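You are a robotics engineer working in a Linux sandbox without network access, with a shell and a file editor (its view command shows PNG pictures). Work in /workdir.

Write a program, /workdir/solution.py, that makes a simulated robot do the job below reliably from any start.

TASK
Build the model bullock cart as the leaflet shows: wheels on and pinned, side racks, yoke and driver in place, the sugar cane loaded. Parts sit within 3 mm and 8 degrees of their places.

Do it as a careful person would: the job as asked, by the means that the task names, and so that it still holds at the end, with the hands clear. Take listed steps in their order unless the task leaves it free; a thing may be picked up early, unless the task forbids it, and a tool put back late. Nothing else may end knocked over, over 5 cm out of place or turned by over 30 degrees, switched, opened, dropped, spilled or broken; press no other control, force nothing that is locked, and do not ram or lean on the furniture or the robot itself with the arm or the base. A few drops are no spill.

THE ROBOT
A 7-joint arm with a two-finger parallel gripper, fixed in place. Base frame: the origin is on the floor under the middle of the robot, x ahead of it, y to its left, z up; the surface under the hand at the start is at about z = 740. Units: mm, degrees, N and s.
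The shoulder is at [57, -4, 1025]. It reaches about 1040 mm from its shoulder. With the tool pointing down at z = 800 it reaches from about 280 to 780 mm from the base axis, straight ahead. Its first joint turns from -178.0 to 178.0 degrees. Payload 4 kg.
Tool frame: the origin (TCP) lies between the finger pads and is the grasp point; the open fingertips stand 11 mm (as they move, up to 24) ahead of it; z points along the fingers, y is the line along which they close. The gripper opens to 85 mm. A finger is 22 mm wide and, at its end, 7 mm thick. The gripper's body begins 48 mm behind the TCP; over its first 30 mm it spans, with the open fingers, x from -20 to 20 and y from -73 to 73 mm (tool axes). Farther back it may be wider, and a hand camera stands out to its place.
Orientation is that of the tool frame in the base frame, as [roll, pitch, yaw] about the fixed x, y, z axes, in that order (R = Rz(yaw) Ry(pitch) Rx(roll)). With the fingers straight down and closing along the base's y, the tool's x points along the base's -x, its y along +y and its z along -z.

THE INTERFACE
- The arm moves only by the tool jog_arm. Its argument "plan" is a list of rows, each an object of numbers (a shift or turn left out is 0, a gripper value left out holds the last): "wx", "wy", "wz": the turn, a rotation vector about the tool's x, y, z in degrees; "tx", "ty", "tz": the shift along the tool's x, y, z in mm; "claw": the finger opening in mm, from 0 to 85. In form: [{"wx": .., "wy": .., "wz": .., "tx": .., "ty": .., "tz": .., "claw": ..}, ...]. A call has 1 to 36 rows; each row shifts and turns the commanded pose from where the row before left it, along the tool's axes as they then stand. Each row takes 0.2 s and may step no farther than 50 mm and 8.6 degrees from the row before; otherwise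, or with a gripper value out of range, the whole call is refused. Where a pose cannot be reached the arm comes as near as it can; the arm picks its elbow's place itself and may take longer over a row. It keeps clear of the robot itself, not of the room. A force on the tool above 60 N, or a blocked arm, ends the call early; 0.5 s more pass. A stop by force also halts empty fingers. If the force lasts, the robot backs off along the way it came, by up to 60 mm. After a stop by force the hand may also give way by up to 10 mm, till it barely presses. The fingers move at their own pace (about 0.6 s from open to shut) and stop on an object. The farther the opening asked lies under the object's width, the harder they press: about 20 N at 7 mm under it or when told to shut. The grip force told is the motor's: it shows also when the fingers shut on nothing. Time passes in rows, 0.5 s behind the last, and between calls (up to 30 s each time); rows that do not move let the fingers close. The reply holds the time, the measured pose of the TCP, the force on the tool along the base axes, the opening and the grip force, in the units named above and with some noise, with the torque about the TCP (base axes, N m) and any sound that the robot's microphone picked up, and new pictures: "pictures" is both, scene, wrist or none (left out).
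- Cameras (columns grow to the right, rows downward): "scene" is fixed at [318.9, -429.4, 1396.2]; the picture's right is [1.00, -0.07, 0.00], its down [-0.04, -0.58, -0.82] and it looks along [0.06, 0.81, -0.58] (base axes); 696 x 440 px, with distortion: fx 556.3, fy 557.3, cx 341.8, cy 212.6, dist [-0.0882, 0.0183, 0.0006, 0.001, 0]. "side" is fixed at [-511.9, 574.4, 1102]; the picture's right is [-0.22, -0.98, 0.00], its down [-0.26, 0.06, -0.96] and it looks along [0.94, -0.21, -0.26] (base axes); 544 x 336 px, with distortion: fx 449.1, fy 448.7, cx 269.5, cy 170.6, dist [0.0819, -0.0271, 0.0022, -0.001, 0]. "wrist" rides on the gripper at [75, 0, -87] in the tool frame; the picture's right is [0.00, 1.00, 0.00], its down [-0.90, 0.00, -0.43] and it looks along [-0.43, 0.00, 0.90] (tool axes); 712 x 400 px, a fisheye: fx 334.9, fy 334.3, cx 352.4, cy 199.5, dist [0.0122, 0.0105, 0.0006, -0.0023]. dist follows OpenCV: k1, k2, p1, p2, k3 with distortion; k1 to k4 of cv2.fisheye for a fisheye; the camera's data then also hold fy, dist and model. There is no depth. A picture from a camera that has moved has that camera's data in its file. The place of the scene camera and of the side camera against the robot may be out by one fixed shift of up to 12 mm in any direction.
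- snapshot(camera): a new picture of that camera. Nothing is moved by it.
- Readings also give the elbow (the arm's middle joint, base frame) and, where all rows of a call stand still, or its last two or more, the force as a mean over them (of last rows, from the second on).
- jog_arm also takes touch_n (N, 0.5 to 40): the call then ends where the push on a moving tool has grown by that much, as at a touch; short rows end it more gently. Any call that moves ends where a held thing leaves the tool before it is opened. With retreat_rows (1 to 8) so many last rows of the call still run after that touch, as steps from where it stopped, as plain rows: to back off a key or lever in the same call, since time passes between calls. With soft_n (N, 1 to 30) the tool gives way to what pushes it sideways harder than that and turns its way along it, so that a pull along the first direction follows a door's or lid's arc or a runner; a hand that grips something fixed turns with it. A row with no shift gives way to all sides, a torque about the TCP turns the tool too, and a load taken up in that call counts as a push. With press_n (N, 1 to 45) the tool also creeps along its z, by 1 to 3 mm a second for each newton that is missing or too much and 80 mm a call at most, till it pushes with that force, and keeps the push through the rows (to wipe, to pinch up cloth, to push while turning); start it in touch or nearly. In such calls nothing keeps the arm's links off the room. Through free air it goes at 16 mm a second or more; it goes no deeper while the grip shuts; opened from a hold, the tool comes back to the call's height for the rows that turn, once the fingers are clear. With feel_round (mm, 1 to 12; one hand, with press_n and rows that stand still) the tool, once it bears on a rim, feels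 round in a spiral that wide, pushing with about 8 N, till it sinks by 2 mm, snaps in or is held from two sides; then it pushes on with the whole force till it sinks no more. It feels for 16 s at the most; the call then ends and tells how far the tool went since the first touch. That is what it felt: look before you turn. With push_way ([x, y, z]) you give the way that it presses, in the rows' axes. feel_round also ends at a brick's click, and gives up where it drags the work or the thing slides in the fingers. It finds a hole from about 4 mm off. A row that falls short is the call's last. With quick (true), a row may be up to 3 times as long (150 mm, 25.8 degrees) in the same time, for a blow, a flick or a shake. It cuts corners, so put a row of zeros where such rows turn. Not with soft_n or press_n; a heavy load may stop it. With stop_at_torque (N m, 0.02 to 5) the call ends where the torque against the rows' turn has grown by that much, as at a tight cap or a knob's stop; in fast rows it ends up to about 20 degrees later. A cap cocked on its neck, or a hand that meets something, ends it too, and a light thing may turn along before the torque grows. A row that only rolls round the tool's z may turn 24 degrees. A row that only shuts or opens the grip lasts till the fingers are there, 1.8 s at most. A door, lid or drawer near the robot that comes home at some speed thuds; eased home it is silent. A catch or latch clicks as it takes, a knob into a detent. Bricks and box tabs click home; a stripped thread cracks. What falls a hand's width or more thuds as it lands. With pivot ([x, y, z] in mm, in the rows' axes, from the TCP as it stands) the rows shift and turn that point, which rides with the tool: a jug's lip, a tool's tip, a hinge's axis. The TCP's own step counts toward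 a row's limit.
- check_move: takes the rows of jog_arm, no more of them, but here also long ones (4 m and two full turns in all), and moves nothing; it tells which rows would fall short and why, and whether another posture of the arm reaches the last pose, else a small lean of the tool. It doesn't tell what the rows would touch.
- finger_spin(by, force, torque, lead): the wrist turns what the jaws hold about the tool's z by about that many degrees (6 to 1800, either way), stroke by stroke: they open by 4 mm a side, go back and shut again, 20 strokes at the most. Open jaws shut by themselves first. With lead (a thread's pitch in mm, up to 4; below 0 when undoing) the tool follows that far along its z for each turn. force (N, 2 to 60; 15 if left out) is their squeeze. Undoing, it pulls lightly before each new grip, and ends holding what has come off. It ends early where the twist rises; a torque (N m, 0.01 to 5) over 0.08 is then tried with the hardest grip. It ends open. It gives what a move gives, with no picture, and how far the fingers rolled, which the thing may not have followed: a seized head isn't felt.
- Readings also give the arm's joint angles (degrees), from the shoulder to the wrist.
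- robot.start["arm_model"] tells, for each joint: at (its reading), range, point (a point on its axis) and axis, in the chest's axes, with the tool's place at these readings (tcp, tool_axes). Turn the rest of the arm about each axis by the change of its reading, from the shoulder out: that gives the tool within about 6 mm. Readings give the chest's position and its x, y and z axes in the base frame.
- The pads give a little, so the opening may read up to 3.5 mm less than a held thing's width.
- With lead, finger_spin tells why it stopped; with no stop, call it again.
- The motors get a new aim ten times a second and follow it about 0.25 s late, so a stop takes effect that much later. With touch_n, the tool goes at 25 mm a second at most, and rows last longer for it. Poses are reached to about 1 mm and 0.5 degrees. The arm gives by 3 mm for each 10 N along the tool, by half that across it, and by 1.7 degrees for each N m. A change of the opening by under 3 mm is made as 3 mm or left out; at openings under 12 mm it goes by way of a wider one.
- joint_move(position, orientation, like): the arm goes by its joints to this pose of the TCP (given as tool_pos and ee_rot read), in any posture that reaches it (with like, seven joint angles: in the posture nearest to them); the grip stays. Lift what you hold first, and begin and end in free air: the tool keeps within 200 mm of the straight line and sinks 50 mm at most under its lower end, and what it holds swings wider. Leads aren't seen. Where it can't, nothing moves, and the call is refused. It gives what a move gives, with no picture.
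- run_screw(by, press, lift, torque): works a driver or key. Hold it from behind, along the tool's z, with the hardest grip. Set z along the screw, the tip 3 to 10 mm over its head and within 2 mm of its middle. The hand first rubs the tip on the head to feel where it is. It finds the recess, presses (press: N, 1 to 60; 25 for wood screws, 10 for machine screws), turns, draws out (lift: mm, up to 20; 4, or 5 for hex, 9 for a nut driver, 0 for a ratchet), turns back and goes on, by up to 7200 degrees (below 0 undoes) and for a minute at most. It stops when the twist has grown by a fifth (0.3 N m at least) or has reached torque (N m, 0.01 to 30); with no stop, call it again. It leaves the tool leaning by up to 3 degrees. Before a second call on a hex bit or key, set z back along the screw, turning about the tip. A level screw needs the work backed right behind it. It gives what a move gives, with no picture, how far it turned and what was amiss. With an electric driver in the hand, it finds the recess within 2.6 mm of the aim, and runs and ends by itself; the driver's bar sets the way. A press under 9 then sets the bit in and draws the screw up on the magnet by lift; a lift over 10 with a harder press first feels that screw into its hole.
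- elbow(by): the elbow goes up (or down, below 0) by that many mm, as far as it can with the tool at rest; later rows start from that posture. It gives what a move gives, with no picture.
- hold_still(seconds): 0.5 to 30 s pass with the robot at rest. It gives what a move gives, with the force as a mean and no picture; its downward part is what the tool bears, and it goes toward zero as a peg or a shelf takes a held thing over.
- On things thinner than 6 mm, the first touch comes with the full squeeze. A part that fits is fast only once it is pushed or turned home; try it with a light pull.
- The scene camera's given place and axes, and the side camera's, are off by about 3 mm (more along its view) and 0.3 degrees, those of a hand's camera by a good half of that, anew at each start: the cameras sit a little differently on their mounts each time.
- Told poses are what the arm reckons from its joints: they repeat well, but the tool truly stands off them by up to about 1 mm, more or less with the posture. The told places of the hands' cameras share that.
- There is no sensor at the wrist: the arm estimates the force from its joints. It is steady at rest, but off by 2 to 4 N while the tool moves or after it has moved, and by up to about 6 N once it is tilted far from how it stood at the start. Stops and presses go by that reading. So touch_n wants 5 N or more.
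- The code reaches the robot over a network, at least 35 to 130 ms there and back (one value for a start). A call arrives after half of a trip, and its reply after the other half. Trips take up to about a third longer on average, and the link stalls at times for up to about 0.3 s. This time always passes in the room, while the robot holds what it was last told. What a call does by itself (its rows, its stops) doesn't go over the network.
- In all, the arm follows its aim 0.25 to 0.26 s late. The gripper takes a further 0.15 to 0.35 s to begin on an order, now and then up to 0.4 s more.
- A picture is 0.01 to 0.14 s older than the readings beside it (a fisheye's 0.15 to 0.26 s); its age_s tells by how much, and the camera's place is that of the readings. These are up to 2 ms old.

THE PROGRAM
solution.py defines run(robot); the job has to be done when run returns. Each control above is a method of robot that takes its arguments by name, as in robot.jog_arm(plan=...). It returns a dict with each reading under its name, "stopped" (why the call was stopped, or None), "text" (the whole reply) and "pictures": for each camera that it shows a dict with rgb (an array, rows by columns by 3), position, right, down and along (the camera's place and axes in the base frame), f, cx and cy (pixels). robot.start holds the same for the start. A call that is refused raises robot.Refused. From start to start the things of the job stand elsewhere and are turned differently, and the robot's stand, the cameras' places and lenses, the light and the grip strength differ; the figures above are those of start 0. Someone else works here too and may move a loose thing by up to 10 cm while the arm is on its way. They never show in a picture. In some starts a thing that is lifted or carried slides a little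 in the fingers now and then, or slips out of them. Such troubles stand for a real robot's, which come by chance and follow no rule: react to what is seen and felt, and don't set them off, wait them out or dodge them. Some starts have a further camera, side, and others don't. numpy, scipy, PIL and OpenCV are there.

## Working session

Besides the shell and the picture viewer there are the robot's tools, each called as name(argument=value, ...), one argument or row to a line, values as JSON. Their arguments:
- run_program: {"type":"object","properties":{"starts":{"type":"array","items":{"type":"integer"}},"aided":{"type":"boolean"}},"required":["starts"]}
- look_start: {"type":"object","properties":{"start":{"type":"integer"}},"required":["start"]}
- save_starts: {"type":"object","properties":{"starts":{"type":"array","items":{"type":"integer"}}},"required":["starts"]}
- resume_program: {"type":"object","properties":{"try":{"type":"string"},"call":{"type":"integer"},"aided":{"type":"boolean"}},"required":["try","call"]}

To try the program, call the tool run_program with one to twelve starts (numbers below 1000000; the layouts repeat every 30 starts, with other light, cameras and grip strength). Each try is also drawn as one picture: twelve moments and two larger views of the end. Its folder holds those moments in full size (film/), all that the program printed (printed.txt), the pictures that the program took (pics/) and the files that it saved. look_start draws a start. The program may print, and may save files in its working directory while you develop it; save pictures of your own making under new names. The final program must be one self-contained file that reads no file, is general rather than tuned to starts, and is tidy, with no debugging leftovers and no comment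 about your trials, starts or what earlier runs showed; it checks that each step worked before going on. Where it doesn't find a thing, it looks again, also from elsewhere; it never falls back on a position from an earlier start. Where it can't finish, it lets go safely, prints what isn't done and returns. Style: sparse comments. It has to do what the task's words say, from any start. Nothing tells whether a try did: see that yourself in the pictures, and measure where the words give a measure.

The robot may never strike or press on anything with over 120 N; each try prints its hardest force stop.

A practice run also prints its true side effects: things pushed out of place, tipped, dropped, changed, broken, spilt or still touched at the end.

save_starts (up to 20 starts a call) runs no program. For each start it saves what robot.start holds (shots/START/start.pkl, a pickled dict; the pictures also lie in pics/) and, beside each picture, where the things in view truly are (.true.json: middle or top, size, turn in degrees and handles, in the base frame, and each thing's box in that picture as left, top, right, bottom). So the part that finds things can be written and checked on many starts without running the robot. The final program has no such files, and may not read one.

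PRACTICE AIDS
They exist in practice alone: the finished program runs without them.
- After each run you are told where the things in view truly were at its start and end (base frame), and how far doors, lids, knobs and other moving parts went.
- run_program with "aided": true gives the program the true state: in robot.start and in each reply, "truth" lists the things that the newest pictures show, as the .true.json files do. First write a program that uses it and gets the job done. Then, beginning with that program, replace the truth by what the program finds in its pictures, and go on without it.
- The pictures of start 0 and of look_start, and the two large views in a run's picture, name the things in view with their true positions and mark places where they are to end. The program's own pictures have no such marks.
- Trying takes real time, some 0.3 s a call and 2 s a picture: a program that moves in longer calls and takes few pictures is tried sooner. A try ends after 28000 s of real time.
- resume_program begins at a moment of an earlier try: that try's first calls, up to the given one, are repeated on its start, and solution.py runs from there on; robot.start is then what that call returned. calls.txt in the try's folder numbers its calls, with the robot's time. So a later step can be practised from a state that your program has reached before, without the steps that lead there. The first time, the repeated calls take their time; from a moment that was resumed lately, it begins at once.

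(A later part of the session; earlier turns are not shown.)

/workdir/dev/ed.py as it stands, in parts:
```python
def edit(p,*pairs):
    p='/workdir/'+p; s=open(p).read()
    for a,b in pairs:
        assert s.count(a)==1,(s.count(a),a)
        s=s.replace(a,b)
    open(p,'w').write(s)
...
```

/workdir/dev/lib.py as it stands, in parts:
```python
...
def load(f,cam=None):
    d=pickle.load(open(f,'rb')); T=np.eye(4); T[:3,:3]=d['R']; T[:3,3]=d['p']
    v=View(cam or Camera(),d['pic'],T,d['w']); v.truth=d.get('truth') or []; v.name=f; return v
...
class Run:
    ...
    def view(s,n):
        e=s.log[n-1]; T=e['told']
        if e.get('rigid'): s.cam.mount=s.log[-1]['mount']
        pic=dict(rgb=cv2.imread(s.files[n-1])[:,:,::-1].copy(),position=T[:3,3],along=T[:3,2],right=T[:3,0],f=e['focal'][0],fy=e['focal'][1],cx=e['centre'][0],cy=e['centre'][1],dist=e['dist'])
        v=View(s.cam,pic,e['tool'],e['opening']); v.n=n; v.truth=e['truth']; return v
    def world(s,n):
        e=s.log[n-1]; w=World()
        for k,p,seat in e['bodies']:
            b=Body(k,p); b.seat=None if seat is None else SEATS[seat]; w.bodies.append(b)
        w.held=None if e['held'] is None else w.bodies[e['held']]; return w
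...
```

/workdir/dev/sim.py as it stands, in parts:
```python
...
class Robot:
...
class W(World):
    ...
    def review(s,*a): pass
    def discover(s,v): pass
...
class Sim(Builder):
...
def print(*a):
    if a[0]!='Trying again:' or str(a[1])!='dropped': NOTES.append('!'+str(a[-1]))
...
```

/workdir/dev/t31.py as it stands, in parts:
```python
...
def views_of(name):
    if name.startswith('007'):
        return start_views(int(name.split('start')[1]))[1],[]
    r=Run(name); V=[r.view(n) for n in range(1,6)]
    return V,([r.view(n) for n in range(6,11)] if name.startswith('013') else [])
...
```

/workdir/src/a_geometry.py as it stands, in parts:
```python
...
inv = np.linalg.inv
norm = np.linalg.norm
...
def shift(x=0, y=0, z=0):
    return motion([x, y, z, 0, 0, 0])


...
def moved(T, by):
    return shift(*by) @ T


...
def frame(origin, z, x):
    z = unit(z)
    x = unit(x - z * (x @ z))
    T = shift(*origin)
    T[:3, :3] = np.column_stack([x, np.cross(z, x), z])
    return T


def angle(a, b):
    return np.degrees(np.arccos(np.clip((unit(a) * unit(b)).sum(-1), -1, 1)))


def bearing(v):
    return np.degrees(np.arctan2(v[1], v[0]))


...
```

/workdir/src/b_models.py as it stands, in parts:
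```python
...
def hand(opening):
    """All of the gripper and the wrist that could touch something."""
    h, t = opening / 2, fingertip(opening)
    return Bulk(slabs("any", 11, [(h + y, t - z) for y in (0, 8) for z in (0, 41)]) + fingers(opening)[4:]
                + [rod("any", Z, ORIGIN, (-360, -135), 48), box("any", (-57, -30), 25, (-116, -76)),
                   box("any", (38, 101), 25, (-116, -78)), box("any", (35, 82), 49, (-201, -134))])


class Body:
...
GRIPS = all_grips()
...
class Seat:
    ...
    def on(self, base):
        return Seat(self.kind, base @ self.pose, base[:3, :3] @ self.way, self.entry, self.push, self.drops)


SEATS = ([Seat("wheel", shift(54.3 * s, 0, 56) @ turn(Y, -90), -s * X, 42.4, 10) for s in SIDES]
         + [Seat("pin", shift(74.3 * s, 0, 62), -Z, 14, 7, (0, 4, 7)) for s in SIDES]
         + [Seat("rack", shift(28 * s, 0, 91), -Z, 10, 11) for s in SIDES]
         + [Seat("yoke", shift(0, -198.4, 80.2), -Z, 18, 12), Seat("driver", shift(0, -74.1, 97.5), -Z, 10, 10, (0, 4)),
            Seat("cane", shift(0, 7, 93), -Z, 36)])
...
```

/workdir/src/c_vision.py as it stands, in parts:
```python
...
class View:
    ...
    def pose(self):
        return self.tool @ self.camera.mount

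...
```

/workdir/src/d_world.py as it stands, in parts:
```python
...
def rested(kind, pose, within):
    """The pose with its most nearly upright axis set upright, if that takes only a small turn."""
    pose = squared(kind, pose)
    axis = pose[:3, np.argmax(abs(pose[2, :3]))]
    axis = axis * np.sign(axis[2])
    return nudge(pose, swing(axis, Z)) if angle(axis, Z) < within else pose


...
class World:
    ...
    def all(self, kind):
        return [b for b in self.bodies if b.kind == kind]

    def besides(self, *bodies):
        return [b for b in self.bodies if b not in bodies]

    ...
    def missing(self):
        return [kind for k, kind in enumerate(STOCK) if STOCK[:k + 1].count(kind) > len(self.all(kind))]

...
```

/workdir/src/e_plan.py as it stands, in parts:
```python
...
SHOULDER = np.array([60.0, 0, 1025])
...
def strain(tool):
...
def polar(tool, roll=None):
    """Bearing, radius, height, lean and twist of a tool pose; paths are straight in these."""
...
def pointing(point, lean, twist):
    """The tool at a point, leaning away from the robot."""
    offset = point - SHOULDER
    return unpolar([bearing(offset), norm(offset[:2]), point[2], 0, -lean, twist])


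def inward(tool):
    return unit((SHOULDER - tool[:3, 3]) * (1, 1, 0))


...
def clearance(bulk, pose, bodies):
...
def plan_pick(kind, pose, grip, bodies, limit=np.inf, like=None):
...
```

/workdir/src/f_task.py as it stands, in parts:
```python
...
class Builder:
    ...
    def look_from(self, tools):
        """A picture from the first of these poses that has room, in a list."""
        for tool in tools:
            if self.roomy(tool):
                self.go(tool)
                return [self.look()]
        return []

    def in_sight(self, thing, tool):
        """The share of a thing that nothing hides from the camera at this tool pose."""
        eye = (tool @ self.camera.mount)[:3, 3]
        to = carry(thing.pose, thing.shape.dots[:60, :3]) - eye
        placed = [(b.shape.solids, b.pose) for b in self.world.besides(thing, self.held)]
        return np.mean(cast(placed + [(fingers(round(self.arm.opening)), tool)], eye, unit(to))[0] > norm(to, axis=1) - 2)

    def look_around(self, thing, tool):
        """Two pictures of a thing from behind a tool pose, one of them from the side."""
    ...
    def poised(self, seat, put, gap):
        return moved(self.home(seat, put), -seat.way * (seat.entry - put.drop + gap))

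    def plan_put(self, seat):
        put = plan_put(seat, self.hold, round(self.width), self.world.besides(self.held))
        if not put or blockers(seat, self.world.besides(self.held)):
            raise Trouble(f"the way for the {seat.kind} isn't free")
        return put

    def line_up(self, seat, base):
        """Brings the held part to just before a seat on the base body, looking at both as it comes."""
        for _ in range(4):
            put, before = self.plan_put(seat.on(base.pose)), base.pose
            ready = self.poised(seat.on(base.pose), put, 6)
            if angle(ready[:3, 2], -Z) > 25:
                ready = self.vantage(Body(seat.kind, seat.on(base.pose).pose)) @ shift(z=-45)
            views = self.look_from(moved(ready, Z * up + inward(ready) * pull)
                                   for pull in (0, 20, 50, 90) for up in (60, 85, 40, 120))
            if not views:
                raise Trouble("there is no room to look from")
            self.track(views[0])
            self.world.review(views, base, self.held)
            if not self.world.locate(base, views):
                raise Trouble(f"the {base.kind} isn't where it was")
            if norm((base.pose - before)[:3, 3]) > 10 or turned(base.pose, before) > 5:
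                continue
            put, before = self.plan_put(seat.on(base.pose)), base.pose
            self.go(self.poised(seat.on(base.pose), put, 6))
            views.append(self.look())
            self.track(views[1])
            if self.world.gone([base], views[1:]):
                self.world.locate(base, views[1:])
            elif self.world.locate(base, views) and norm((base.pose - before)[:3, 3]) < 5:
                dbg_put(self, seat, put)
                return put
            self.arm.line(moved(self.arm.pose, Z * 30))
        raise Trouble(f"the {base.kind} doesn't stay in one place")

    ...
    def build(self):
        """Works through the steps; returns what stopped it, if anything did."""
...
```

```bash
cd /workdir && cat dev/sim.py dev/hooks.py dev/lib.py dev/p.sh dev/ed.py dev/t31.py dev/reg.sh dev/show.py
```

```text
exec(open('/workdir/dev/lib.py').read())
import json
LEVEL=0; NOTES=[]
def dbg(*a,level=1):
    if a[0] in('ASIDE','DRAW'): NOTES.append(a[0]+' '+(a[1]+str(np.round(a[2][:3]).astype(int).tolist()).replace(' ','') if a[0]=='ASIDE' else str(a[1].round())))
def dbg_pick(part,pick):
    k=[g is pick.grip for g in GRIPS[part.kind]].index(True)
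    if pick.grip.cost>=25 or pick.opening<pick.grip.width+9: NOTES.append('%s:g%d/%d°/+%d'%(part.kind,k,angle(pick.tool[:3,2],-Z),pick.opening-pick.grip.width))
def dbg_put(b,seat,put):
    if put.drop>4 or put.cost>60: NOTES.append('put %s d%d c%d'%(seat.kind,put.drop,put.cost))
dbg_fit=dbg_reply=lambda *a:None
def layout(i,r):
    th={(t['name'],tuple(t['centre'])):t for f in glob.glob(f'/workdir/shots/{i}/pics/*.true.json') for t in json.load(open(f))['things']}
    B=[]
    for t in th.values():
        b=truth_body(t)
        if 'leaflet' in t['name']: b=Body('leaflet',shift(*t['centre'][:2],740)@turn(Z,t['yaw'])@shift(0,-68,0))
        if not b: continue
        if b.kind in('pin','driver') and t['tilt']>45: b.pose=b.pose@turn(Y,90)
        if b.kind=='wheel' and 753<t['centre'][2]<770: b.pose=shift(*b.at[:2],752)
        B.append(b)
    cart=[b for b in B if b.kind=='cart'][0]
    if not any(b.kind=='leaflet' for b in B): B.append(Body('leaflet',cart.pose@shift(-20,170,0)))
    if sum(b.kind=='board' for b in B)<2:
        p=max([b for b in B if b.kind=='pin'],key=lambda b:b.at[2]); B.append(Body('board',shift(p.at[0]+81,p.at[1]+25,740)@turn(Z,-45)))
    return B
def settle_at(b,pose,others):
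    """lowers a pose till it rests"""
    pose=pose.copy(); pose[2,3]+=TABLE+130-lowest(b.shape,pose)
    while clearance(b.shape,pose,others)>0.6: pose[2,3]-=0.5
    return pose
class Robot:
    class Refused(Exception): pass
    def __init__(s): s.T=unpolar([45,450,1100,0,0,90]); s.w=85; s.roll=90; s.start=s.reply(); s.calls=0; s.width=0; s.unreach=0
    def reply(s):
        r=wrist_roll(s.T); s.roll=s.roll if r is None else s.roll+wrap(r-s.roll)
        return {'tool_pos':s.T[:3,3],'ee_rot':Rotation.from_matrix(s.T[:3,:3]).as_euler('xyz',degrees=True),'gripper_width':s.w,'joint angles':[0]*6+[s.roll],'stopped':None}
    def jog_arm(s,plan,**o):
        s.calls+=1
        for r in plan:
            s.T=s.T@motion([r.get(k,0) for k in('tx','ty','tz','wx','wy','wz')])
            if 'claw' in r: s.w=r['claw'] or s.width
            if wrist_roll(s.T) is None: s.unreach+=1
        return s.reply()
class W(World):
    def locate(s,b,v,radius=0): return True
    def review(s,*a): pass
    def discover(s,v): pass
    def gone(s,*a): return []
    def fit(s,kind,pose,*a): return Fit(pose,1,1,1,1)
class V:
    def explain(s,*a): pass
class Sim(Builder):
    pics=0; turnedyet=False; drop=None
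    def prepare(s): pass
    def search(s,k): pass
    def look(s):
        s.pics+=1
        if s.held: s.held.pose=s.arm.pose@s.hold
        return V()
    def reach(s,pick): s.robot.width=pick.grip.width; Builder.reach(s,pick)
    def close(s,part,grip):
        s.arm.claw(0); s.held,s.hold,s.width=part,inv(grip.pose),s.arm.opening; part.seat,part.doubted,s.tries_in_grip=None,False,0
    def track(s,v):
        if s.drop==s.held.kind and s.r.random()<.4:
            p=s.held; s.drop=None; others=s.world.besides(p)
            for k in range(200):
                rest=p.shape.rests[s.r.integers(len(p.shape.rests))] if p.kind not in ROUND else UPRIGHT if p.kind=='wheel' else turn(Y,90)
                if p.kind=='rack': rest=turn(Y,90)
                pose=settle_at(p,shift(*(p.at[:2]+s.r.normal(0,30+k/4,2)),0)@turn(Z,s.r.uniform(0,360))@rest,others)
                h=lowest(p.shape,pose)-TABLE
                if h<22 and all(abs(clearance(p.shape,moved(pose,d),others)-clearance(p.shape,pose,others))<.5 for d in(X*8,-X*8,Y*8,-Y*8)): break
            p.pose=squared(p.kind,pose); s.held=None; NOTES.append('DROP %s %s'%(p.kind,(inv(s.world.cart.pose)@pose)[:3,3].round().tolist())); raise Trouble('dropped')
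    def axle_height(s,ready): s.arm.line(ready); return ready[2,3]
    def push_wheel(s,seat,d): s.arm.line(moved(s.arm.pose,seat.on(s.world.cart.pose).way*d)); return 0
    def gaze_error(s,doll): s.turnedyet^=True; return s.r.uniform(-180,180) if s.turnedyet else 0
def print(*a):
    if a[0]!='Trying again:' or str(a[1])!='dropped': NOTES.append('!'+str(a[-1]))
for arg in sys.argv[1:]:
    i,seed=(list(map(int,arg.split(':')))+[0])[:2]; r=np.random.default_rng(seed*100+i); NOTES.clear(); t0=time.time()
    b=Sim(Robot()); b.r=r; b.world=W(); b.world.bodies=layout(i,r); b.camera.mount=frame(np.array([75,0,-87.]),np.array([-.43,0,.9]),Y)
    for o in b.world.bodies: o.pose=squared(o.kind,o.pose)
    if seed%3==1:
        L=[o for o in b.world.bodies if o.kind in('cart','wheel','pin','driver') and lowest(o.shape,o.pose)<TABLE+3]; o=b.world.cart if r.random()<.6 else L[r.integers(len(L))]
        for k in range(200):
            pose=nudge(o.pose,[*(turn(Z,r.uniform(0,360))[:2,0]*r.uniform(50,100)),0,0,0,r.uniform(-15,15)])
            if clearance(o.shape,moved(pose,Z*6),b.world.besides(o))>5: NOTES.append('MOVED %s %s'%(o.kind,((pose-o.pose)[:3,3]@b.world.cart.pose[:3,:3])[:2].round().tolist())); o.pose=pose; break
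    if seed%3==2: b.drop=['wheel','pin','rack','yoke','driver','cane'][(i+seed//3)%6]
    miss=b.world.missing(); res=b.build()
    sys.stdout.write('%s %s %.0fs pics %d unreach %d %s | %s\n'%(arg,'FAIL' if res else 'ok',time.time()-t0,b.pics,b.robot.unreach,miss or '','; '.join(n for k,n in enumerate(NOTES) if n not in NOTES[max(0,k-1):k]))); sys.stdout.flush()
    pickle.dump([(o.kind,o.pose,SEATS.index(o.seat) if o.seat else None) for o in b.world.bodies],open('/tmp/simworld_%s.pkl'%arg,'wb'))
import pickle as _pickle, time as _time
LEVEL=1; LOG=[]; TRUTH=[None]; CALLS=[0]; T0=_time.time()
KIND={'model cart with bullocks':'cart','cart wheel':'wheel','brass linch pin':'pin','side rack':'rack','yoke':'yoke','driver doll':'driver','sugar cane bundle':'cane','load board':'board','wheel board':'board'}
np.set_printoptions(precision=1,suppress=True,linewidth=200)
OUT=[]
def dbg(*a,level=1):
    if level<=LEVEL: print(*a,flush=True)
def truth_err(body,truth):
    T=[t for t in truth or [] if KIND.get(t['name'])==body.kind]
    if not T: return ''
    p=body.at+(body.pose[:3,:3]@[1,-89.7,46] if body.kind=='cart' else 0); t=min(T,key=lambda t:norm(t['centre']-p))
    return 'err %s tilt %.0f/%s'%((p-t['centre']).round(1),angle(body.pose[:3,2],Z),t['tilt'])
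def dbg_fit(tag,body,fit,views):
    dbg(tag,body.kind,','.join(str(getattr(v,'n','')) for v in views),body.at.round(1),'NONE' if not fit else ' '.join('%.2f'%x for x in fit[1:]),truth_err(body,[t for t in getattr(views[-1],'truth',[])] or [t for v in views[::-1] for t in getattr(v,'truth',[])]))
def dbg_reply(reply):
    TRUTH[0]=reply.get('truth'); CALLS[0]+=1
    if reply.get('stopped'): dbg('   stop:',reply['stopped'][:60],reply['contact_force'],reply.get('sound') or '',level=2)
def dbg_view(b,view):
    view.n=len(LOG)+1; view.truth=TRUTH[0] or []
    LOG.append(dict(n=view.n,call=CALLS[0]-1,tool=view.tool,opening=view.opening,told=view.pose,rigid=True,focal=view.focal,centre=view.centre,dist=view.dist,mount=b.camera.mount,truth=view.truth,
        bodies=[(o.kind,o.pose,SEATS.index(o.seat) if o.seat else None) for o in b.world.bodies],held=b.world.bodies.index(b.held) if b.held else None,hold=b.hold,seeming=b.seeming,width=b.width))
    _pickle.dump(LOG,open('log.pkl','wb'))
def dbg_pick(part,pick):
    dbg('PICK',part.kind,'call',CALLS[0]-1,'t %.0f'%(_time.time()-T0),'grip',[g is pick.grip for g in GRIPS[part.kind]].index(True),'open',pick.opening,'slope %.0f roll %.0f cost %.0f'%(angle(pick.tool[:3,2],-Z),wrist_roll(pick.tool),pick.cost))
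def dbg_put(b,seat,put):
    T=b.arm.pose; dbg('PUT',seat.kind,'call',CALLS[0]-1,'drop',put.drop,'open',put.opening,'slope %.0f roll %.0f cost %.0f'%(angle(T[:3,2],-Z),b.arm.roll,put.cost))
def dbg_track(b,view,fits,pose):
    H=inv(view.tool)@pose; k=[f[1] is pose for f in fits].index(True)
    dbg('  track',view.n,'k',k,'%.2f/%.2f'%(fits[k][0],fits[0][0]),np.r_[(H-b.seeming)[:3,3],rotvec(H@inv(b.seeming))],truth_err(b.held,view.truth))
import glob,pickle,time,sys
exec(''.join(open(f).read() for f in sorted(glob.glob('/workdir/src/[a-f]_*.py'))))
exec(open('/workdir/dev/hooks.py').read())
KIND={'model cart with bullocks':'cart','cart wheel':'wheel','brass linch pin':'pin','side rack':'rack','yoke':'yoke','driver doll':'driver','sugar cane bundle':'cane','load board':'board','wheel board':'board'}
def load(f,cam=None):
    d=pickle.load(open(f,'rb')); T=np.eye(4); T[:3,:3]=d['R']; T[:3,3]=d['p']
    v=View(cam or Camera(),d['pic'],T,d['w']); v.truth=d.get('truth') or []; v.name=f; return v
def truth_body(t):
    k=KIND.get(t['name'])
    if not k: return None
    T=shift(*t['centre'])@turn(Z,t['yaw'])
    if k=='cart': T=T@shift(-1,89.7,0); T[2,3]=740
    if k=='board': T[2,3]=740
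    if k=='wheel': T=T@turn(Y,90) if t['centre'][2]>770 else T
    return Body(k,T)
def outline(v,bodies,im=None,sc=1,col=(0,255,255)):
    if im is None: im=cv2.resize(v.rgb.astype(np.uint8),None,fx=sc,fy=sc,interpolation=cv2.INTER_CUBIC)
    for b in bodies:
        p=v.edges(b,[o for o in bodies if o is not b],2)
        if not len(p): continue
        uv=v.project(carry(b.pose,p[:,:3])); m=misses_of(v,p,b.pose)
        for u,mm,r in zip(uv,m,p[:,8]):
            cv2.circle(im,(int(round((u[0]+.5)*sc-.5)),int(round((u[1]+.5)*sc-.5))),0 if sc<3 else 1,col if r and abs(mm)<1 else (255,0,255),-1)
    return im
def crop(v,b,bodies,size=300,pad=1.25):
    uv=v.project(carry(b.pose,b.shape.corners)); c=(uv.min(0)+uv.max(0))/2; h=max(np.ptp(uv,axis=0).max()*pad/2,20); sc=size/2/h
    M=np.array([[sc,0,size/2-sc*c[0]],[0,sc,size/2-sc*c[1]]])
    im=cv2.warpAffine(v.rgb.astype(np.uint8),M,(size,size),flags=cv2.INTER_CUBIC)
    p=v.edges(b,[o for o in bodies if o is not b],2)
    if len(p):
        uv=v.project(carry(b.pose,p[:,:3]))@M[:,:2].T+M[:,2]; m=misses_of(v,p,b.pose)
        for u,mm,r in zip(uv,m,p[:,8]): cv2.circle(im,(int(round(u[0])),int(round(u[1]))),1,(0,255,255) if r and abs(mm)<1 else (255,0,255),-1)
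    return im
def save(name,ims,cols=3):
    h=max(i.shape[0] for i in ims); w=max(i.shape[1] for i in ims)
    ims=[cv2.copyMakeBorder(i,0,h-i.shape[0],0,w-i.shape[1],0) for i in ims]
    while len(ims)%cols: ims.append(ims[0]*0)
    cv2.imwrite(f'/workdir/pics/{name}.png',np.vstack([np.hstack(ims[k:k+cols]) for k in range(0,len(ims),cols)])[:,:,::-1])
def from_start(s,cam=None):
    T=shift(*s['tool_pos']); T[:3,:3]=Rotation.from_euler('xyz',s['ee_rot'],degrees=True).as_matrix()
    return View(cam or Camera(),s['pictures']['wrist'],T,s['gripper_width'])
def dims(groups,spread,prior=1.0,show=True):
    """groups: list of (body, views, others); fits the bounds of every solid and one pose per group"""
    shape=groups[0][0].shape; S=shape.solids; lo=np.array([s.corners.min(0) for s in S]); hi=np.array([s.corners.max(0) for s in S])
    n=6*len(S); N=n+6*len(groups); Js=[];ms=[];ws=[]
    for g,(b,views,others) in enumerate(groups):
        for v in views:
            p=v.edges(b,others,3)
            if not len(p): continue
            k=np.argmin([abs(s.distance(p[:,:3]))+(9 if s.colour==0 else 0) for s in S],axis=0); f=(p[:,:3]-lo[k])/(hi[k]-lo[k])
            m=misses_of(v,p,b.pose); J=np.zeros((len(p),N),np.float32)
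            for a in range(3):
                q=p.copy(); q[:,a]+=.01; d=(misses_of(v,q,b.pose)-m)/.01
                J[np.arange(len(p)),6*k+2*a]=d*(1-f[:,a]); J[np.arange(len(p)),6*k+2*a+1]=d*f[:,a]
            for a in range(6): J[:,n+6*g+a]=(misses_of(v,p,b.pose@motion(.01*np.eye(6)[a]))-m)/.01
            Js.append(J);ms.append(m);ws.append(p[:,7]*p[:,8])
    J=np.vstack(Js);m=np.concatenate(ms);w0=np.concatenate(ws); x=np.zeros(N); P=np.r_[np.full(n,prior),np.tile(spread,len(groups))]**-2.
    for it in range(8):
        r=m+J@x; w=w0/(1+(r/max(.4,1.5-it*.3))**2)/.25/8; H=J.T@(w[:,None]*J).astype(np.float32)+np.diag(P); x=-np.linalg.solve(H,J.T@(w*m))
    print('median miss',np.median(abs(m)).round(3),'->',np.median(abs(m+J@x)).round(3))
    info=np.diag(H)
    for i,s in enumerate(S):
        if s.colour==0: continue
        o=np.c_[lo[i],hi[i]].ravel()
        print('%-7s'%list(PALETTE)[s.colour],' '.join(('%7.2f(%+.1f)'%(o[j]+x[6*i+j],x[6*i+j]) if info[6*i+j]>8 else '%7.1f(  ? )'%o[j]) for j in range(6)))
    return x[n:].reshape(-1,6)
def start_views(st):
    c=Camera(); S=[load(f'/workdir/runs/007_start{st}/survey{k}.pkl',c) for k in range(5)]; calibrate(c,S); return c,S
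def near_groups(st,c):
    G={}
    for f in sorted(glob.glob(f'/workdir/runs/007_start{st}/near_*.pkl')): G.setdefault(f.split('near_')[1].rsplit('_',1)[0],[]).append(load(f,c))
    return G
def tilt_modes(t,b):
    return [b.pose] if t['tilt']<5 or b.kind in('cart','board') else None
def rect(v,T,xr,yr,sc,step=10):
    A,B=np.meshgrid(np.arange(xr[0],xr[1],1/sc),np.arange(yr[1],yr[0],-1/sc))
    im=np.clip(sample(v.rgb,v.project(carry(T,np.stack([A,B,0*A],-1).reshape(-1,3))).reshape(*A.shape,2)),0,255).astype(np.uint8)
    for x in range(int(np.ceil(xr[0]/step))*step,int(xr[1])+1,step):
        u=int(round((x-xr[0])*sc)); im[::4,u:u+1]=(0,255,255); cv2.putText(im,str(x),(u+1,10),0,.35,(0,0,0),1)
    for y in range(int(np.ceil(yr[0]/step))*step,int(yr[1])+1,step):
        w=int(round((yr[1]-y)*sc)); im[w:w+1,::4]=(0,255,255); cv2.putText(im,str(y),(1,w-1),0,.35,(0,0,0),1)
    return im
class Run:
    def __init__(s,name):
        s.dir=glob.glob(f'/workdir/runs/{name}*')[0]; s.log=pickle.load(open(s.dir+'/log.pkl','rb')); s.cam=Camera()
        s.files=sorted(glob.glob(s.dir+'/pics/*_wrist.png'))[-len(s.log):]
        V=[s.view(n) for n in range(1,min(6,len(s.log)))]
        if not s.log[0].get('rigid'): calibrate(s.cam,V)
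    def view(s,n):
        e=s.log[n-1]; T=e['told']
        if e.get('rigid'): s.cam.mount=s.log[-1]['mount']
        pic=dict(rgb=cv2.imread(s.files[n-1])[:,:,::-1].copy(),position=T[:3,3],along=T[:3,2],right=T[:3,0],f=e['focal'][0],fy=e['focal'][1],cx=e['centre'][0],cy=e['centre'][1],dist=e['dist'])
        v=View(s.cam,pic,e['tool'],e['opening']); v.n=n; v.truth=e['truth']; return v
    def world(s,n):
        e=s.log[n-1]; w=World()
        for k,p,seat in e['bodies']:
            b=Body(k,p); b.seat=None if seat is None else SEATS[seat]; w.bodies.append(b)
        w.held=None if e['held'] is None else w.bodies[e['held']]; return w
def nearest(w,kind,v): return min(w.all(kind),key=lambda b:norm(b.at-v.tool[:3,3]))
#!/bin/bash
# p.sh RUN [all]
f=/workdir/runs/$1/printed.txt
if [ "$2" = all ]; then cut -c1-150 $f; else grep -vE "^(found|locate|final|preclose)|track [0-9]+ k 0|closed|off grip" $f | cut -c1-130; fi
def edit(p,*pairs):
    p='/workdir/'+p; s=open(p).read()
    for a,b in pairs:
        assert s.count(a)==1,(s.count(a),a)
        s=s.replace(a,b)
    open(p,'w').write(s)
def between(p,a,b,new):
    p='/workdir/'+p; s=open(p).read(); assert s.count(a)==1,(s.count(a),a); i=s.index(a); j=s.index(b,i+len(a)); open(p,'w').write(s[:i]+new+s[j:])
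exec(open('/workdir/dev/lib.py').read())
LEVEL=0
def views_of(name):
    if name.startswith('007'):
        return start_views(int(name.split('start')[1]))[1],[]
    r=Run(name); V=[r.view(n) for n in range(1,6)]
    return V,([r.view(n) for n in range(6,11)] if name.startswith('013') else [])
def one(name):
    cv2.setNumThreads(1); t0=time.process_time(); V,V2=views_of(name); w=World(); w.discover(V); m1=w.missing()
    if m1 and V2: w.review(V2); w.discover(V2)
    T=[t for v in V+V2 for t in v.truth]; bad=[]
    for b in w.bodies:
        ts=[t for t in T if KIND.get(t['name'])==b.kind]
        if b.kind=='leaflet' or (b.kind=='board' and len({t['name'] for t in ts})<2): continue
        p=b.at+(b.pose[:3,:3]@[1,-89.7,46] if b.kind=='cart' else Z*11 if b.kind=='board' else 0)
        d=min([norm(t['centre']-p) for t in ts],default=999)
        if d>6: bad.append((b.kind,b.at.round().tolist(),round(d)))
    return '%s %.0fs grey %.0f miss1 %s miss2 %s BAD %s'%(name,time.process_time()-t0,np.median(V[2].rgb),m1,w.missing() if V2 else '-',bad)
print(one(sys.argv[1]),flush=True)
#!/bin/bash
cd /workdir; export OMP_NUM_THREADS=1 OPENBLAS_NUM_THREADS=1
ls runs | grep -E "^(007|008|010|012|013)" | xargs -P2 -n1 timeout 200 python dev/t31.py
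exec(open('/workdir/dev/lib.py').read())
# show.py run kind|full n...
r=Run(sys.argv[1]); ims=[]
for n in map(int,sys.argv[3:]):
    v=r.view(n); w=r.world(n)
    ims.append(outline(v,w.bodies) if sys.argv[2]=='full' else crop(v,w.held if w.held and w.held.kind==sys.argv[2] else nearest(w,sys.argv[2],v),w.bodies,330,2.0))
save('m',ims,2 if sys.argv[2]=='full' else min(len(ims),4))
```

```bash
cd /workdir && cat > dev/mkworld.py <<'EOF'
exec(open('/workdir/dev/t31.py').read().split('def one')[0])
name=sys.argv[1]; cv2.setNumThreads(1)
V,V2=views_of(name); w=World(); w.discover(V)
if name.startswith('014'):
    r=Run(name); V2=[r.view(n) for n in range(6,min(11,len(r.log)+1))]
if w.missing() and V2: w.review(V2); w.discover(V2)
i=int(name.split('start')[1])%30
pickle.dump([(o.kind,o.pose) for o in w.bodies],open(f'/workdir/dev/worlds/{i}.pkl','wb')); print(name,i,w.missing(),flush=True)
EOF
mkdir -p dev/worlds; export OMP_NUM_THREADS=1 OPENBLAS_NUM_THREADS=1
ls runs | grep -E "^(007|009|012|013|014)" | time xargs -P2 -n1 timeout 200 python dev/mkworld.py; ls dev/worlds
```

```text
bash: time: command not found
```

```bash
cd /workdir && export OMP_NUM_THREADS=1 OPENBLAS_NUM_THREADS=1
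ls runs | grep -E "^(007|009|012|013|014)" | xargs -P2 -n1 timeout 200 python dev/mkworld.py; ls dev/worlds
```

```text
007_start10 10 []
007_start12 12 []
007_start2 2 []
007_start15 15 ['wheel']
007_start21 21 []
007_start28 28 []
007_start4 4 []
007_start6 6 []
009_start27 27 []
009_start3 3 []
012_start0 0 []
012_start21 21 []
013_start61 1 []
013_start64 4 []
013_start66 6 []
013_start67 7 []
013_start68 8 []
013_start69 9 []
013_start71 11 []
013_start72 12 []
013_start73 13 []
013_start75 15 []
013_start78 18 []
013_start80 20 []
014_start74 14 []
014_start76 16 []
014_start77 17 []
014_start84 24 []
014_start85 25 []
014_start86 26 []
0.pkl
1.pkl
10.pkl
11.pkl
12.pkl
13.pkl
14.pkl
15.pkl
16.pkl
17.pkl
18.pkl
2.pkl
20.pkl
21.pkl
24.pkl
25.pkl
26.pkl
27.pkl
28.pkl
3.pkl
4.pkl
6.pkl
7.pkl
8.pkl
9.pkl
```

```bash
cd /workdir && export OMP_NUM_THREADS=1 OPENBLAS_NUM_THREADS=1 && python - <<'EOF'
exec(open('dev/ed.py').read())
edit('dev/sim.py',("    cart=[b for b in B if b.kind=='cart'][0]\n","""    if os.path.exists(f'/workdir/dev/worlds/{i}.pkl'):
        R=[Body(*o) for o in pickle.load(open(f'/workdir/dev/worlds/{i}.pkl','rb'))]
        for o in R:
            if o.shape.rests:
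                o.pose=rested(o.kind,o.pose,5)
                t=min([t for t in B if t.kind==o.kind],key=lambda t:norm(t.at-o.at),default=None)
                if t is not None and norm(t.at-o.at)<25: o.pose[:3,3]=t.at
        return R
    cart=[b for b in B if b.kind=='cart'][0]
"""),("import json","import json,os"))
edit('src/f_task.py',
("""            ready = self.poised(seat.on(base.pose), put, 6)
            if angle(ready[:3, 2], -Z) > 25:
                ready = self.vantage(Body(seat.kind, seat.on(base.pose).pose)) @ shift(z=-45)
            views = self.look_from(moved(ready, Z * up + inward(ready) * pull)
                                   for pull in (0, 20, 50, 90) for up in (60, 85, 40, 120))
""","""            ready = self.poised(seat.on(base.pose), put, 6)
            vantage = self.vantage(Body(seat.kind, seat.on(base.pose).pose)) @ shift(z=-45)
            views = self.look_from(moved(tool, Z * up + inward(tool) * pull)
                                   for tool in ((vantage, ready) if angle(ready[:3, 2], -Z) > 25 else (ready, vantage))
                                   for pull in (0, 20, 50, 90) for up in (60, 85, 40, 120))
"""))
EOF
seq 0 29 | xargs -P2 -n1 timeout 280 python dev/sim.py 2>&1 | cut -c1-330 | sort -n
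```

```text
Still running in the background as job /tmp/bash_jobs.1000/e5c6be92879e (pid 6036).
```

```bash
cat /tmp/bash_jobs.1000/e5c6be92879e/stdout /tmp/bash_jobs.1000/e5c6be92879e/stderr
```

```text
0 ok 32s pics 76 unreach 0  | 
1 ok 38s pics 86 unreach 0  | ASIDE driver[0,0,1]
2 ok 25s pics 76 unreach 0  | 
4 ok 40s pics 96 unreach 0  | ASIDE wheel[-1,0,0]; wheel:g8/35°/+16; ASIDE pin[0,0,1]; pin:g9/31°/+16; driver:g8/46°/+5
5 ok 23s pics 76 unreach 0  | 
6 ok 27s pics 76 unreach 7  | driver:g7/44°/+16
7 ok 28s pics 86 unreach 0  | ASIDE wheel[1,0,0]; wheel:g8/35°/+16
8 ok 27s pics 76 unreach 0  | driver:g2/65°/+16
9 ok 25s pics 76 unreach 0  | 
10 ok 38s pics 86 unreach 0  | ASIDE wheel[1,0,0]; wheel:g6/51°/+16
11 ok 26s pics 76 unreach 0  | driver:g12/31°/+16
12 ok 21s pics 86 unreach 0  | ASIDE wheel[-1,0,0]; wheel:g8/42°/+16; pin:g4/31°/+16
13 ok 26s pics 86 unreach 0  | ASIDE cane[0,0,1]
14 ok 22s pics 86 unreach 0  | ASIDE driver[0,0,1]; pin:g4/31°/+16
15 ok 29s pics 86 unreach 0  | ASIDE wheel[-1,0,0]; wheel:g5/31°/+16
17 ok 26s pics 86 unreach 0  | pin:g4/31°/+16; ASIDE cane[0,0,1]
19 ok 24s pics 76 unreach 0  | 
21 ok 46s pics 106 unreach 0  | ASIDE wheel[-1,0,0]; wheel:g5/31°/+16; ASIDE wheel[-1,0,0]; wheel:g6/46°/+16; ASIDE cane[0,0,1]
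22 ok 26s pics 76 unreach 0  | 
23 ok 24s pics 76 unreach 0  | 
24 ok 30s pics 86 unreach 0  | ASIDE pin[0,0,1]
25 ok 25s pics 86 unreach 0  | pin:g5/31°/+5; ASIDE cane[0,0,1]
26 ok 21s pics 74 unreach 0  | pin:g5/31°/+16; put pin d4 c86
27 ok 25s pics 76 unreach 0  | 
28 ok 38s pics 96 unreach 0  | ASIDE wheel[-1,0,0]; wheel:g5/31°/+16; ASIDE cane[0,0,1]
29 ok 25s pics 76 unreach 0  | 
```

```bash
cd /workdir && export OMP_NUM_THREADS=1 OPENBLAS_NUM_THREADS=1 && python - <<'EOF'
exec(open('dev/ed.py').read())
edit('dev/sim.py',("    miss=b.world.missing(); res=b.build()\n","""    miss=b.world.missing(); signal.alarm(int(os.environ.get('T',110)))
    try: res=b.build()
    except TimeoutError: res='timeout'; NOTES.append('TIMEOUT')
    signal.alarm(0)
"""),("import json,os","import json,os,signal\ndef _to(*a): raise TimeoutError\nsignal.signal(signal.SIGALRM,_to)"),
("    if a[0]!='Trying again:' or str(a[1])!='dropped': NOTES.append('!'+str(a[-1]))\n","    if a[0]!='Trying again:' or str(a[1])!='dropped': NOTES.append('!'+str(a[-1]))\n    if sum(n[0]=='!' for n in NOTES)>3: raise TimeoutError\n"))
EOF
echo 3 16 18 20 | xargs -P2 -n1 timeout 280 python dev/sim.py 2>&1 | cut -c1-500 | sort -n
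```

```text
3 FAIL 110s pics 65 unreach 0  | !there is no room to look from; TIMEOUT
16 FAIL 110s pics 65 unreach 0  | !there is no room to look from; TIMEOUT
18 FAIL 110s pics 56 unreach 0  | pin:g4/31°/+16; !there is no room to look from; TIMEOUT
20 FAIL 110s pics 60 unreach 0  | pin:g4/31°/+16; TIMEOUT
```

```bash
cd /workdir && export OMP_NUM_THREADS=1 OPENBLAS_NUM_THREADS=1 && cat > dev/t34.py <<'EOF'
exec(open('/workdir/dev/lib.py').read())
for a in sys.argv[1:]:
    L=pickle.load(open('/tmp/simworld_%s.pkl'%a,'rb')); C=[p for k,p,s in L if k=='cart'][0]
    print(a,'cart',C[:3,3],'yaw %.0f'%bearing(C[:3,0]))
    for k,p,s in L:
        if s is None and k!='cart': print('  ',k,p[:3,3],'r %.0f'%norm((p[:3,3]-SHOULDER)[:2]),'cart-rel',(inv(C)@p)[:3,3],'z',p[:3,2].round(2),'x',p[:3,0].round(2))
EOF
python dev/t34.py 3 16 18 20
```

```text
3 cart [595.8 401.4 739.8] yaw -29
   board [328.1 549.6 739.3] r 611 cart-rel [-306.1   -0.5   -0.6] z [ 0. -0.  1.] x [-0.7  0.7  0. ]
   board [765.8 137.8 740. ] r 719 cart-rel [ 276.5 -147.8    0.5] z [-0. -0.  1.] x [-0.8  0.6 -0. ]
   leaflet [700.9 486.1 739.5] r 804 cart-rel [ 50.7 125.1  -0.4] z [ 0. -0.  1.] x [ 0.7 -0.7 -0. ]
   cane [846. 140. 780.] r 798 cart-rel [ 345.6 -106.9   40.4] z [-0. -0.  1.] x [ 0.8 -0.7  0. ]
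   yoke [499.5 227.8 903.9] r 495 cart-rel [  -0.  -198.4  164.2] z [ 0. -0.  1.] x [ 0.9 -0.5 -0. ]
   driver [560.  76. 770.] r 506 cart-rel [ 126.7 -301.8   30.5] z [ 0. -0.  1.] x [ 1.   0.1 -0. ]
16 cart [499.9 484.5 740.9] yaw -43
   board [626.  235.5 740.6] r 613 cart-rel [261.3 -98.   -0.4] z [-0. -0.  1.] x [ 0.7 -0.7 -0. ]
   board [210.5 647.6 741.6] r 665 cart-rel [-323.5  -75.8    1. ] z [-0. -0.  1.] x [ 0.7 -0.7  0. ]
   leaflet [594.5 575.4 739.8] r 785 cart-rel [  8.  130.9  -1.3] z [ 0. -0.  1.] x [ 0.8 -0.6 -0. ]
   cane [706. 232. 780.] r 686 cart-rel [322.6 -46.3  39. ] z [-0.  0.  1.] x [ 0.7 -0.7  0. ]
   yoke [365.5 338.4 904.8] r 456 cart-rel [   0.  -198.3  164.2] z [-0. -0.  1.] x [ 0.7 -0.7  0. ]
   driver [730. 120. 770.] r 681 cart-rel [ 416.1 -112.5   29. ] z [ 0. -0.  1.] x [ 1.   0.2 -0. ]
18 cart [445.2 471.2 740.7] yaw -39
   board [595.4 217.2 740.5] r 578 cart-rel [ 275.8 -104.9   -0.2] z [-0. -0.  1.] x [-0.7  0.8  0. ]
   board [186.  618.9 741.2] r 632 cart-rel [-294.7  -46.3    0.3] z [0. 0. 1.] x [ 0.7 -0.7  0. ]
   leaflet [561.5 537.4 740.1] r 735 cart-rel [ 49.6 124.3  -0.6] z [ 0. -0.  1.] x [ 0.8 -0.7 -0. ]
   cane [677. 206. 780.] r 650 cart-rel [346.6 -62.8  39.4] z [ 0.1 -0.1  1. ] x [ 0.7 -0.8 -0.1]
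   rack [467.2 453.8 861.7] r 610 cart-rel [ 28.  -0. 121.] z [ 0. -0.  1.] x [-0.8  0.6  0. ]
   yoke [516. 194. 774.] r 496 cart-rel [ 228.2 -172.6   33.3] z [0. 0. 1.] x [ 0.7 -0.8  0. ]
   driver [607.  21. 752.] r 547 cart-rel [ 407.2 -251.    11.3] z [ 0.7 -0.8  0. ] x [-0.  0.  1.]
20 cart [538.1 326.5 740.3] yaw -53
   board [257.3 478.  740.5] r 517 cart-rel [-289.9 -133.3    0.2] z [-0. -0.  1.] x [ 0.7 -0.7  0. ]
   board [664.5  62.4 740.9] r 608 cart-rel [287.1 -57.7   0.9] z [-0. -0.  1.] x [ 0.6 -0.8 -0. ]
   leaflet [600.8 453.2 740.1] r 706 cart-rel [-63.5 126.3  -0.5] z [ 0. -0.  1.] x [ 0.8 -0.6 -0. ]
   cane [745.  50. 780.] r 687 cart-rel [345.3  -0.8  39.9] z [0. 0. 1.] x [ 0.7 -0.8  0. ]
   driver [547. 157. 751.] r 512 cart-rel [140.8 -94.7  11. ] z [-0.5  0.9  0. ] x [ 0. -0.  1.]
```

```bash
cd /workdir && export OMP_NUM_THREADS=1 OPENBLAS_NUM_THREADS=1 && sed -i "s/    except TimeoutError: res='timeout'; NOTES.append('TIMEOUT')/    except TimeoutError:\n        res='timeout'; NOTES.append('TIMEOUT '+'>'.join(f.name for f in traceback.extract_tb(sys.exc_info()[2])))/; s/import json,os,signal/import json,os,signal,traceback/" dev/sim.py && sed -i "s/NOTES.append('!'+str(a\[-1\]))/NOTES.append('!'+str(a[-1])+' @'+'>'.join(f.name for f in traceback.extract_tb(a[-1].__traceback__)[2:]))/" dev/sim.py && echo 3 20 | T=50 xargs -P2 -n1 timeout 280 python dev/sim.py 2>&1 | cut -c1-700 | sort -n
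```

```text
3 FAIL 50s pics 60 unreach 0  | !there is no room to look from @fill>mount>verify>examine>look_around; !there is no room to look from @fill>verify>examine>look_around; TIMEOUT <module>>build>advance>fill>take>examine>look_around>look_from>go>plan_route>gap><genexpr>>clearance>gap>_all>_to
20 FAIL 50s pics 60 unreach 0  | pin:g4/31°/+16; TIMEOUT <module>>build>advance>fill>set_aside>spot_for>plan_mount>plan_grip>plan_pick>tightness>clearance>gap>distance>_amax>_to
```

```bash
cd /workdir && export OMP_NUM_THREADS=1 OPENBLAS_NUM_THREADS=1 && cat > dev/t35.py <<'EOF'
exec(open('/workdir/dev/sim.py').read().split('for arg in sys.argv')[0])
import builtins; print=builtins.print
L=pickle.load(open('/tmp/simworld_3.pkl','rb'))
b=Sim(Robot()); b.world=W(); b.camera.mount=frame(np.array([75,0,-87.]),np.array([-.43,0,.9]),Y)
for k,p,s in L: o=Body(k,p); o.seat=None if s is None else SEATS[s]; b.world.bodies.append(o)
y=b.world.all('yoke')[0]; y.pose=b.world.cart.pose@SEATS[6].pose
for lean in (45,30,15,0):
    for tw in range(-135,136,45):
        t=pointing(y.at,lean,tw)@shift(z=-90); print(lean,tw,'%.0f'%strain(t),'%.0f'%clearance(hand(85),t,b.world.bodies),'%.2f'%b.in_sight(y,t),end=' | ')
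    print()
T=b.vantage(y); print(T,polar(T))
b.look_around(y,T)
EOF
python dev/t35.py
```

```text
45 -135 inf 20 0.40 | 45 -90 inf 20 0.50 | 45 -45 inf 20 0.68 | 45 0 inf 20 0.88 | 45 45 inf 20 0.95 | 45 90 inf 20 0.63 | 45 135 inf 20 0.40 | 
30 -135 inf 20 0.52 | 30 -90 inf 20 0.67 | 30 -45 inf 20 0.87 | 30 0 inf 20 0.98 | 30 45 inf 20 0.97 | 30 90 inf 20 0.95 | 30 135 inf 20 0.63 | 
15 -135 10 20 0.65 | 15 -90 2 20 0.72 | 15 -45 2 20 1.00 | 15 0 2 20 0.97 | 15 45 2 20 0.97 | 15 90 2 20 0.97 | 15 135 10 20 0.85 | 
0 -135 8 20 0.75 | 0 -90 0 20 0.97 | 0 -45 0 20 0.98 | 0 0 0 20 0.98 | 0 45 0 20 0.97 | 0 90 0 20 0.97 | 0 135 8 20 0.97 | 
[[ -0.5   0.9   0.  499.5]
 [  0.9   0.5   0.  227.9]
 [  0.    0.   -1.  819.9]
 [  0.    0.    0.    1. ]] [ 27.4 495.  819.9  -0.   -0.   90. ]
```

```bash
cd /workdir && export OMP_NUM_THREADS=1 OPENBLAS_NUM_THREADS=1 && cat > dev/t35.py <<'EOF'
src=open('/workdir/dev/sim.py').read()
exec(src.split('for arg in sys.argv')[0])
import builtins
def la(s,thing,tool):
    try: return Builder.look_around(s,thing,tool)
    except Trouble:
        builtins.print(thing.kind,thing.at,polar(tool),s.arm.roll,s.arm.opening,s.held,[ (strain(tool@shift(z=-d)),clearance(hand(85),tool@shift(z=-d),s.world.bodies)) for d in (60,80,90,105)],flush=True); os._exit(0)
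Sim.look_around=la
exec('for arg in sys.argv'+src.split('for arg in sys.argv')[1])
EOF
python dev/t35.py 3
```

```text
yoke [499.5 227.9 819.9] [  27.4  495.   819.9    0.   -45.  -135. ] 6783.593960620364 85.0 None [(inf, np.float64(-0.584947399984145)), (inf, np.float64(10.122488953184842)), (inf, 20.0), (inf, 20.0)]
```

```bash
cd /workdir && export OMP_NUM_THREADS=1 OPENBLAS_NUM_THREADS=1 && sed -i "s/            if wrist_roll(s.T) is None: s.unreach+=1/            if wrist_roll(s.T) is None: s.unreach+=1\n            s.reply()/" dev/sim.py && echo 3 16 18 20 | T=70 xargs -P2 -n1 timeout 280 python dev/sim.py 2>&1 | cut -c1-700 | sort -n
```

```text
3 ok 30s pics 86 unreach 0  | ASIDE cane[0,0,1]
16 ok 27s pics 76 unreach 0  | 
18 ok 27s pics 76 unreach 0  | pin:g4/31°/+16; driver:g10/31°/+16
20 FAIL 70s pics 60 unreach 0  | pin:g4/31°/+16; TIMEOUT <module>>build>advance>fill>set_aside>spot_for>plan_mount>plan_grip>plan_pick>tightness>clearance>carry>_swapaxes_dispatcher>_to
```

```bash
cd /workdir && export OMP_NUM_THREADS=1 OPENBLAS_NUM_THREADS=1 && python dev/show.py 013_start80 full 2 3 && cat > dev/t36.py <<'EOF'
exec(open('/workdir/dev/lib.py').read())
def simworld(a):
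    w=World()
    for k,p,s in pickle.load(open('/tmp/simworld_%s.pkl'%a,'rb')): o=Body(k,p); o.seat=None if s is None else SEATS[s]; w.bodies.append(o)
    return w
if __name__=='__main__':
  w=simworld(sys.argv[1]); kind=sys.argv[2]
  for part in [b for b in w.all(kind) if not b.seat]:
    others=w.besides(part); seats=[s.on(w.cart.pose) for s in SEATS if s.kind==kind and not any(b.seat is s for b in w.bodies)]
    print(part.pose)
    for k,g in enumerate(GRIPS[kind]):
        t0=time.time(); p=plan_pick(kind,part.pose,g,others); t1=time.time(); q=[plan_put(s,inv(g.pose),g.width,others) for s in seats]
        print(k,'ang %.0f'%angle(g.pose[:3,2],-Z),g.width,g.cost,'pick',p and '%.0f slope %.0f open %d'%(p.cost,angle(p.tool[:3,2],-Z),p.opening),'put',[x and round(x.cost) for x in q],'%.1fs %.1fs'%(t1-t0,time.time()-t1))
EOF
python dev/t36.py 20 driver
```

```text
[[  0.    0.9  -0.5 547. ]
 [ -0.    0.5   0.9 157. ]
 [  1.    0.    0.  751. ]
 [  0.    0.    0.    1. ]]
0 ang 0 23 0 pick None put [9] 0.0s 0.1s
1 ang 0 23 0 pick None put [9] 0.0s 0.1s
2 ang 25 23 30 pick None put [19] 0.1s 1.0s
3 ang 25 23 30 pick None put [22] 0.1s 0.4s
4 ang 25 23 70 pick None put [21] 0.1s 0.8s
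5 ang 25 23 70 pick None put [21] 0.1s 0.3s
6 ang 45 23 30 pick None put [46] 0.1s 0.7s
7 ang 45 23 30 pick None put [58] 0.1s 0.6s
8 ang 45 23 70 pick None put [42] 0.1s 0.4s
9 ang 45 23 70 pick None put [55] 0.1s 0.5s
10 ang 58 23 30 pick None put [59] 0.0s 0.5s
11 ang 58 23 30 pick None put [76] 0.1s 0.3s
12 ang 58 23 70 pick None put [55] 0.0s 0.5s
13 ang 58 23 70 pick None put [75] 0.1s 0.3s
14 ang 75 23 30 pick 15 slope 15 open 39 put [None] 0.1s 0.0s
15 ang 75 23 30 pick None put [None] 0.1s 0.0s
16 ang 75 23 70 pick 10 slope 15 open 39 put [None] 0.1s 0.0s
17 ang 75 23 70 pick None put [None] 0.1s 0.0s
18 ang 90 23 30 pick 14 slope 0 open 39 put [None] 0.1s 0.0s
19 ang 90 23 30 pick 14 slope 0 open 39 put [None] 0.1s 0.0s
20 ang 90 23 70 pick 8 slope 0 open 39 put [None] 0.0s 0.0s
21 ang 90 23 70 pick 8 slope 0 open 39 put [None] 0.0s 0.0s
22 ang 120 23 30 pick 29 slope 30 open 32 put [None] 0.1s 0.0s
23 ang 120 23 30 pick 38 slope 30 open 32 put [None] 0.1s 0.0s
24 ang 120 23 70 pick 18 slope 30 open 32 put [None] 0.1s 0.0s
25 ang 120 23 70 pick 27 slope 30 open 32 put [None] 0.1s 0.0s
26 ang 135 23 30 pick None put [None] 0.0s 0.0s
27 ang 135 23 30 pick None put [None] 0.0s 0.0s
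28 ang 135 23 70 pick None put [None] 0.0s 0.0s
29 ang 135 23 70 pick 36 slope 45 open 39 put [None] 0.0s 0.0s
30 ang 90 59 80 pick None put [None] 0.0s 0.0s
31 ang 90 59 80 pick None put [None] 0.0s 0.0s
```

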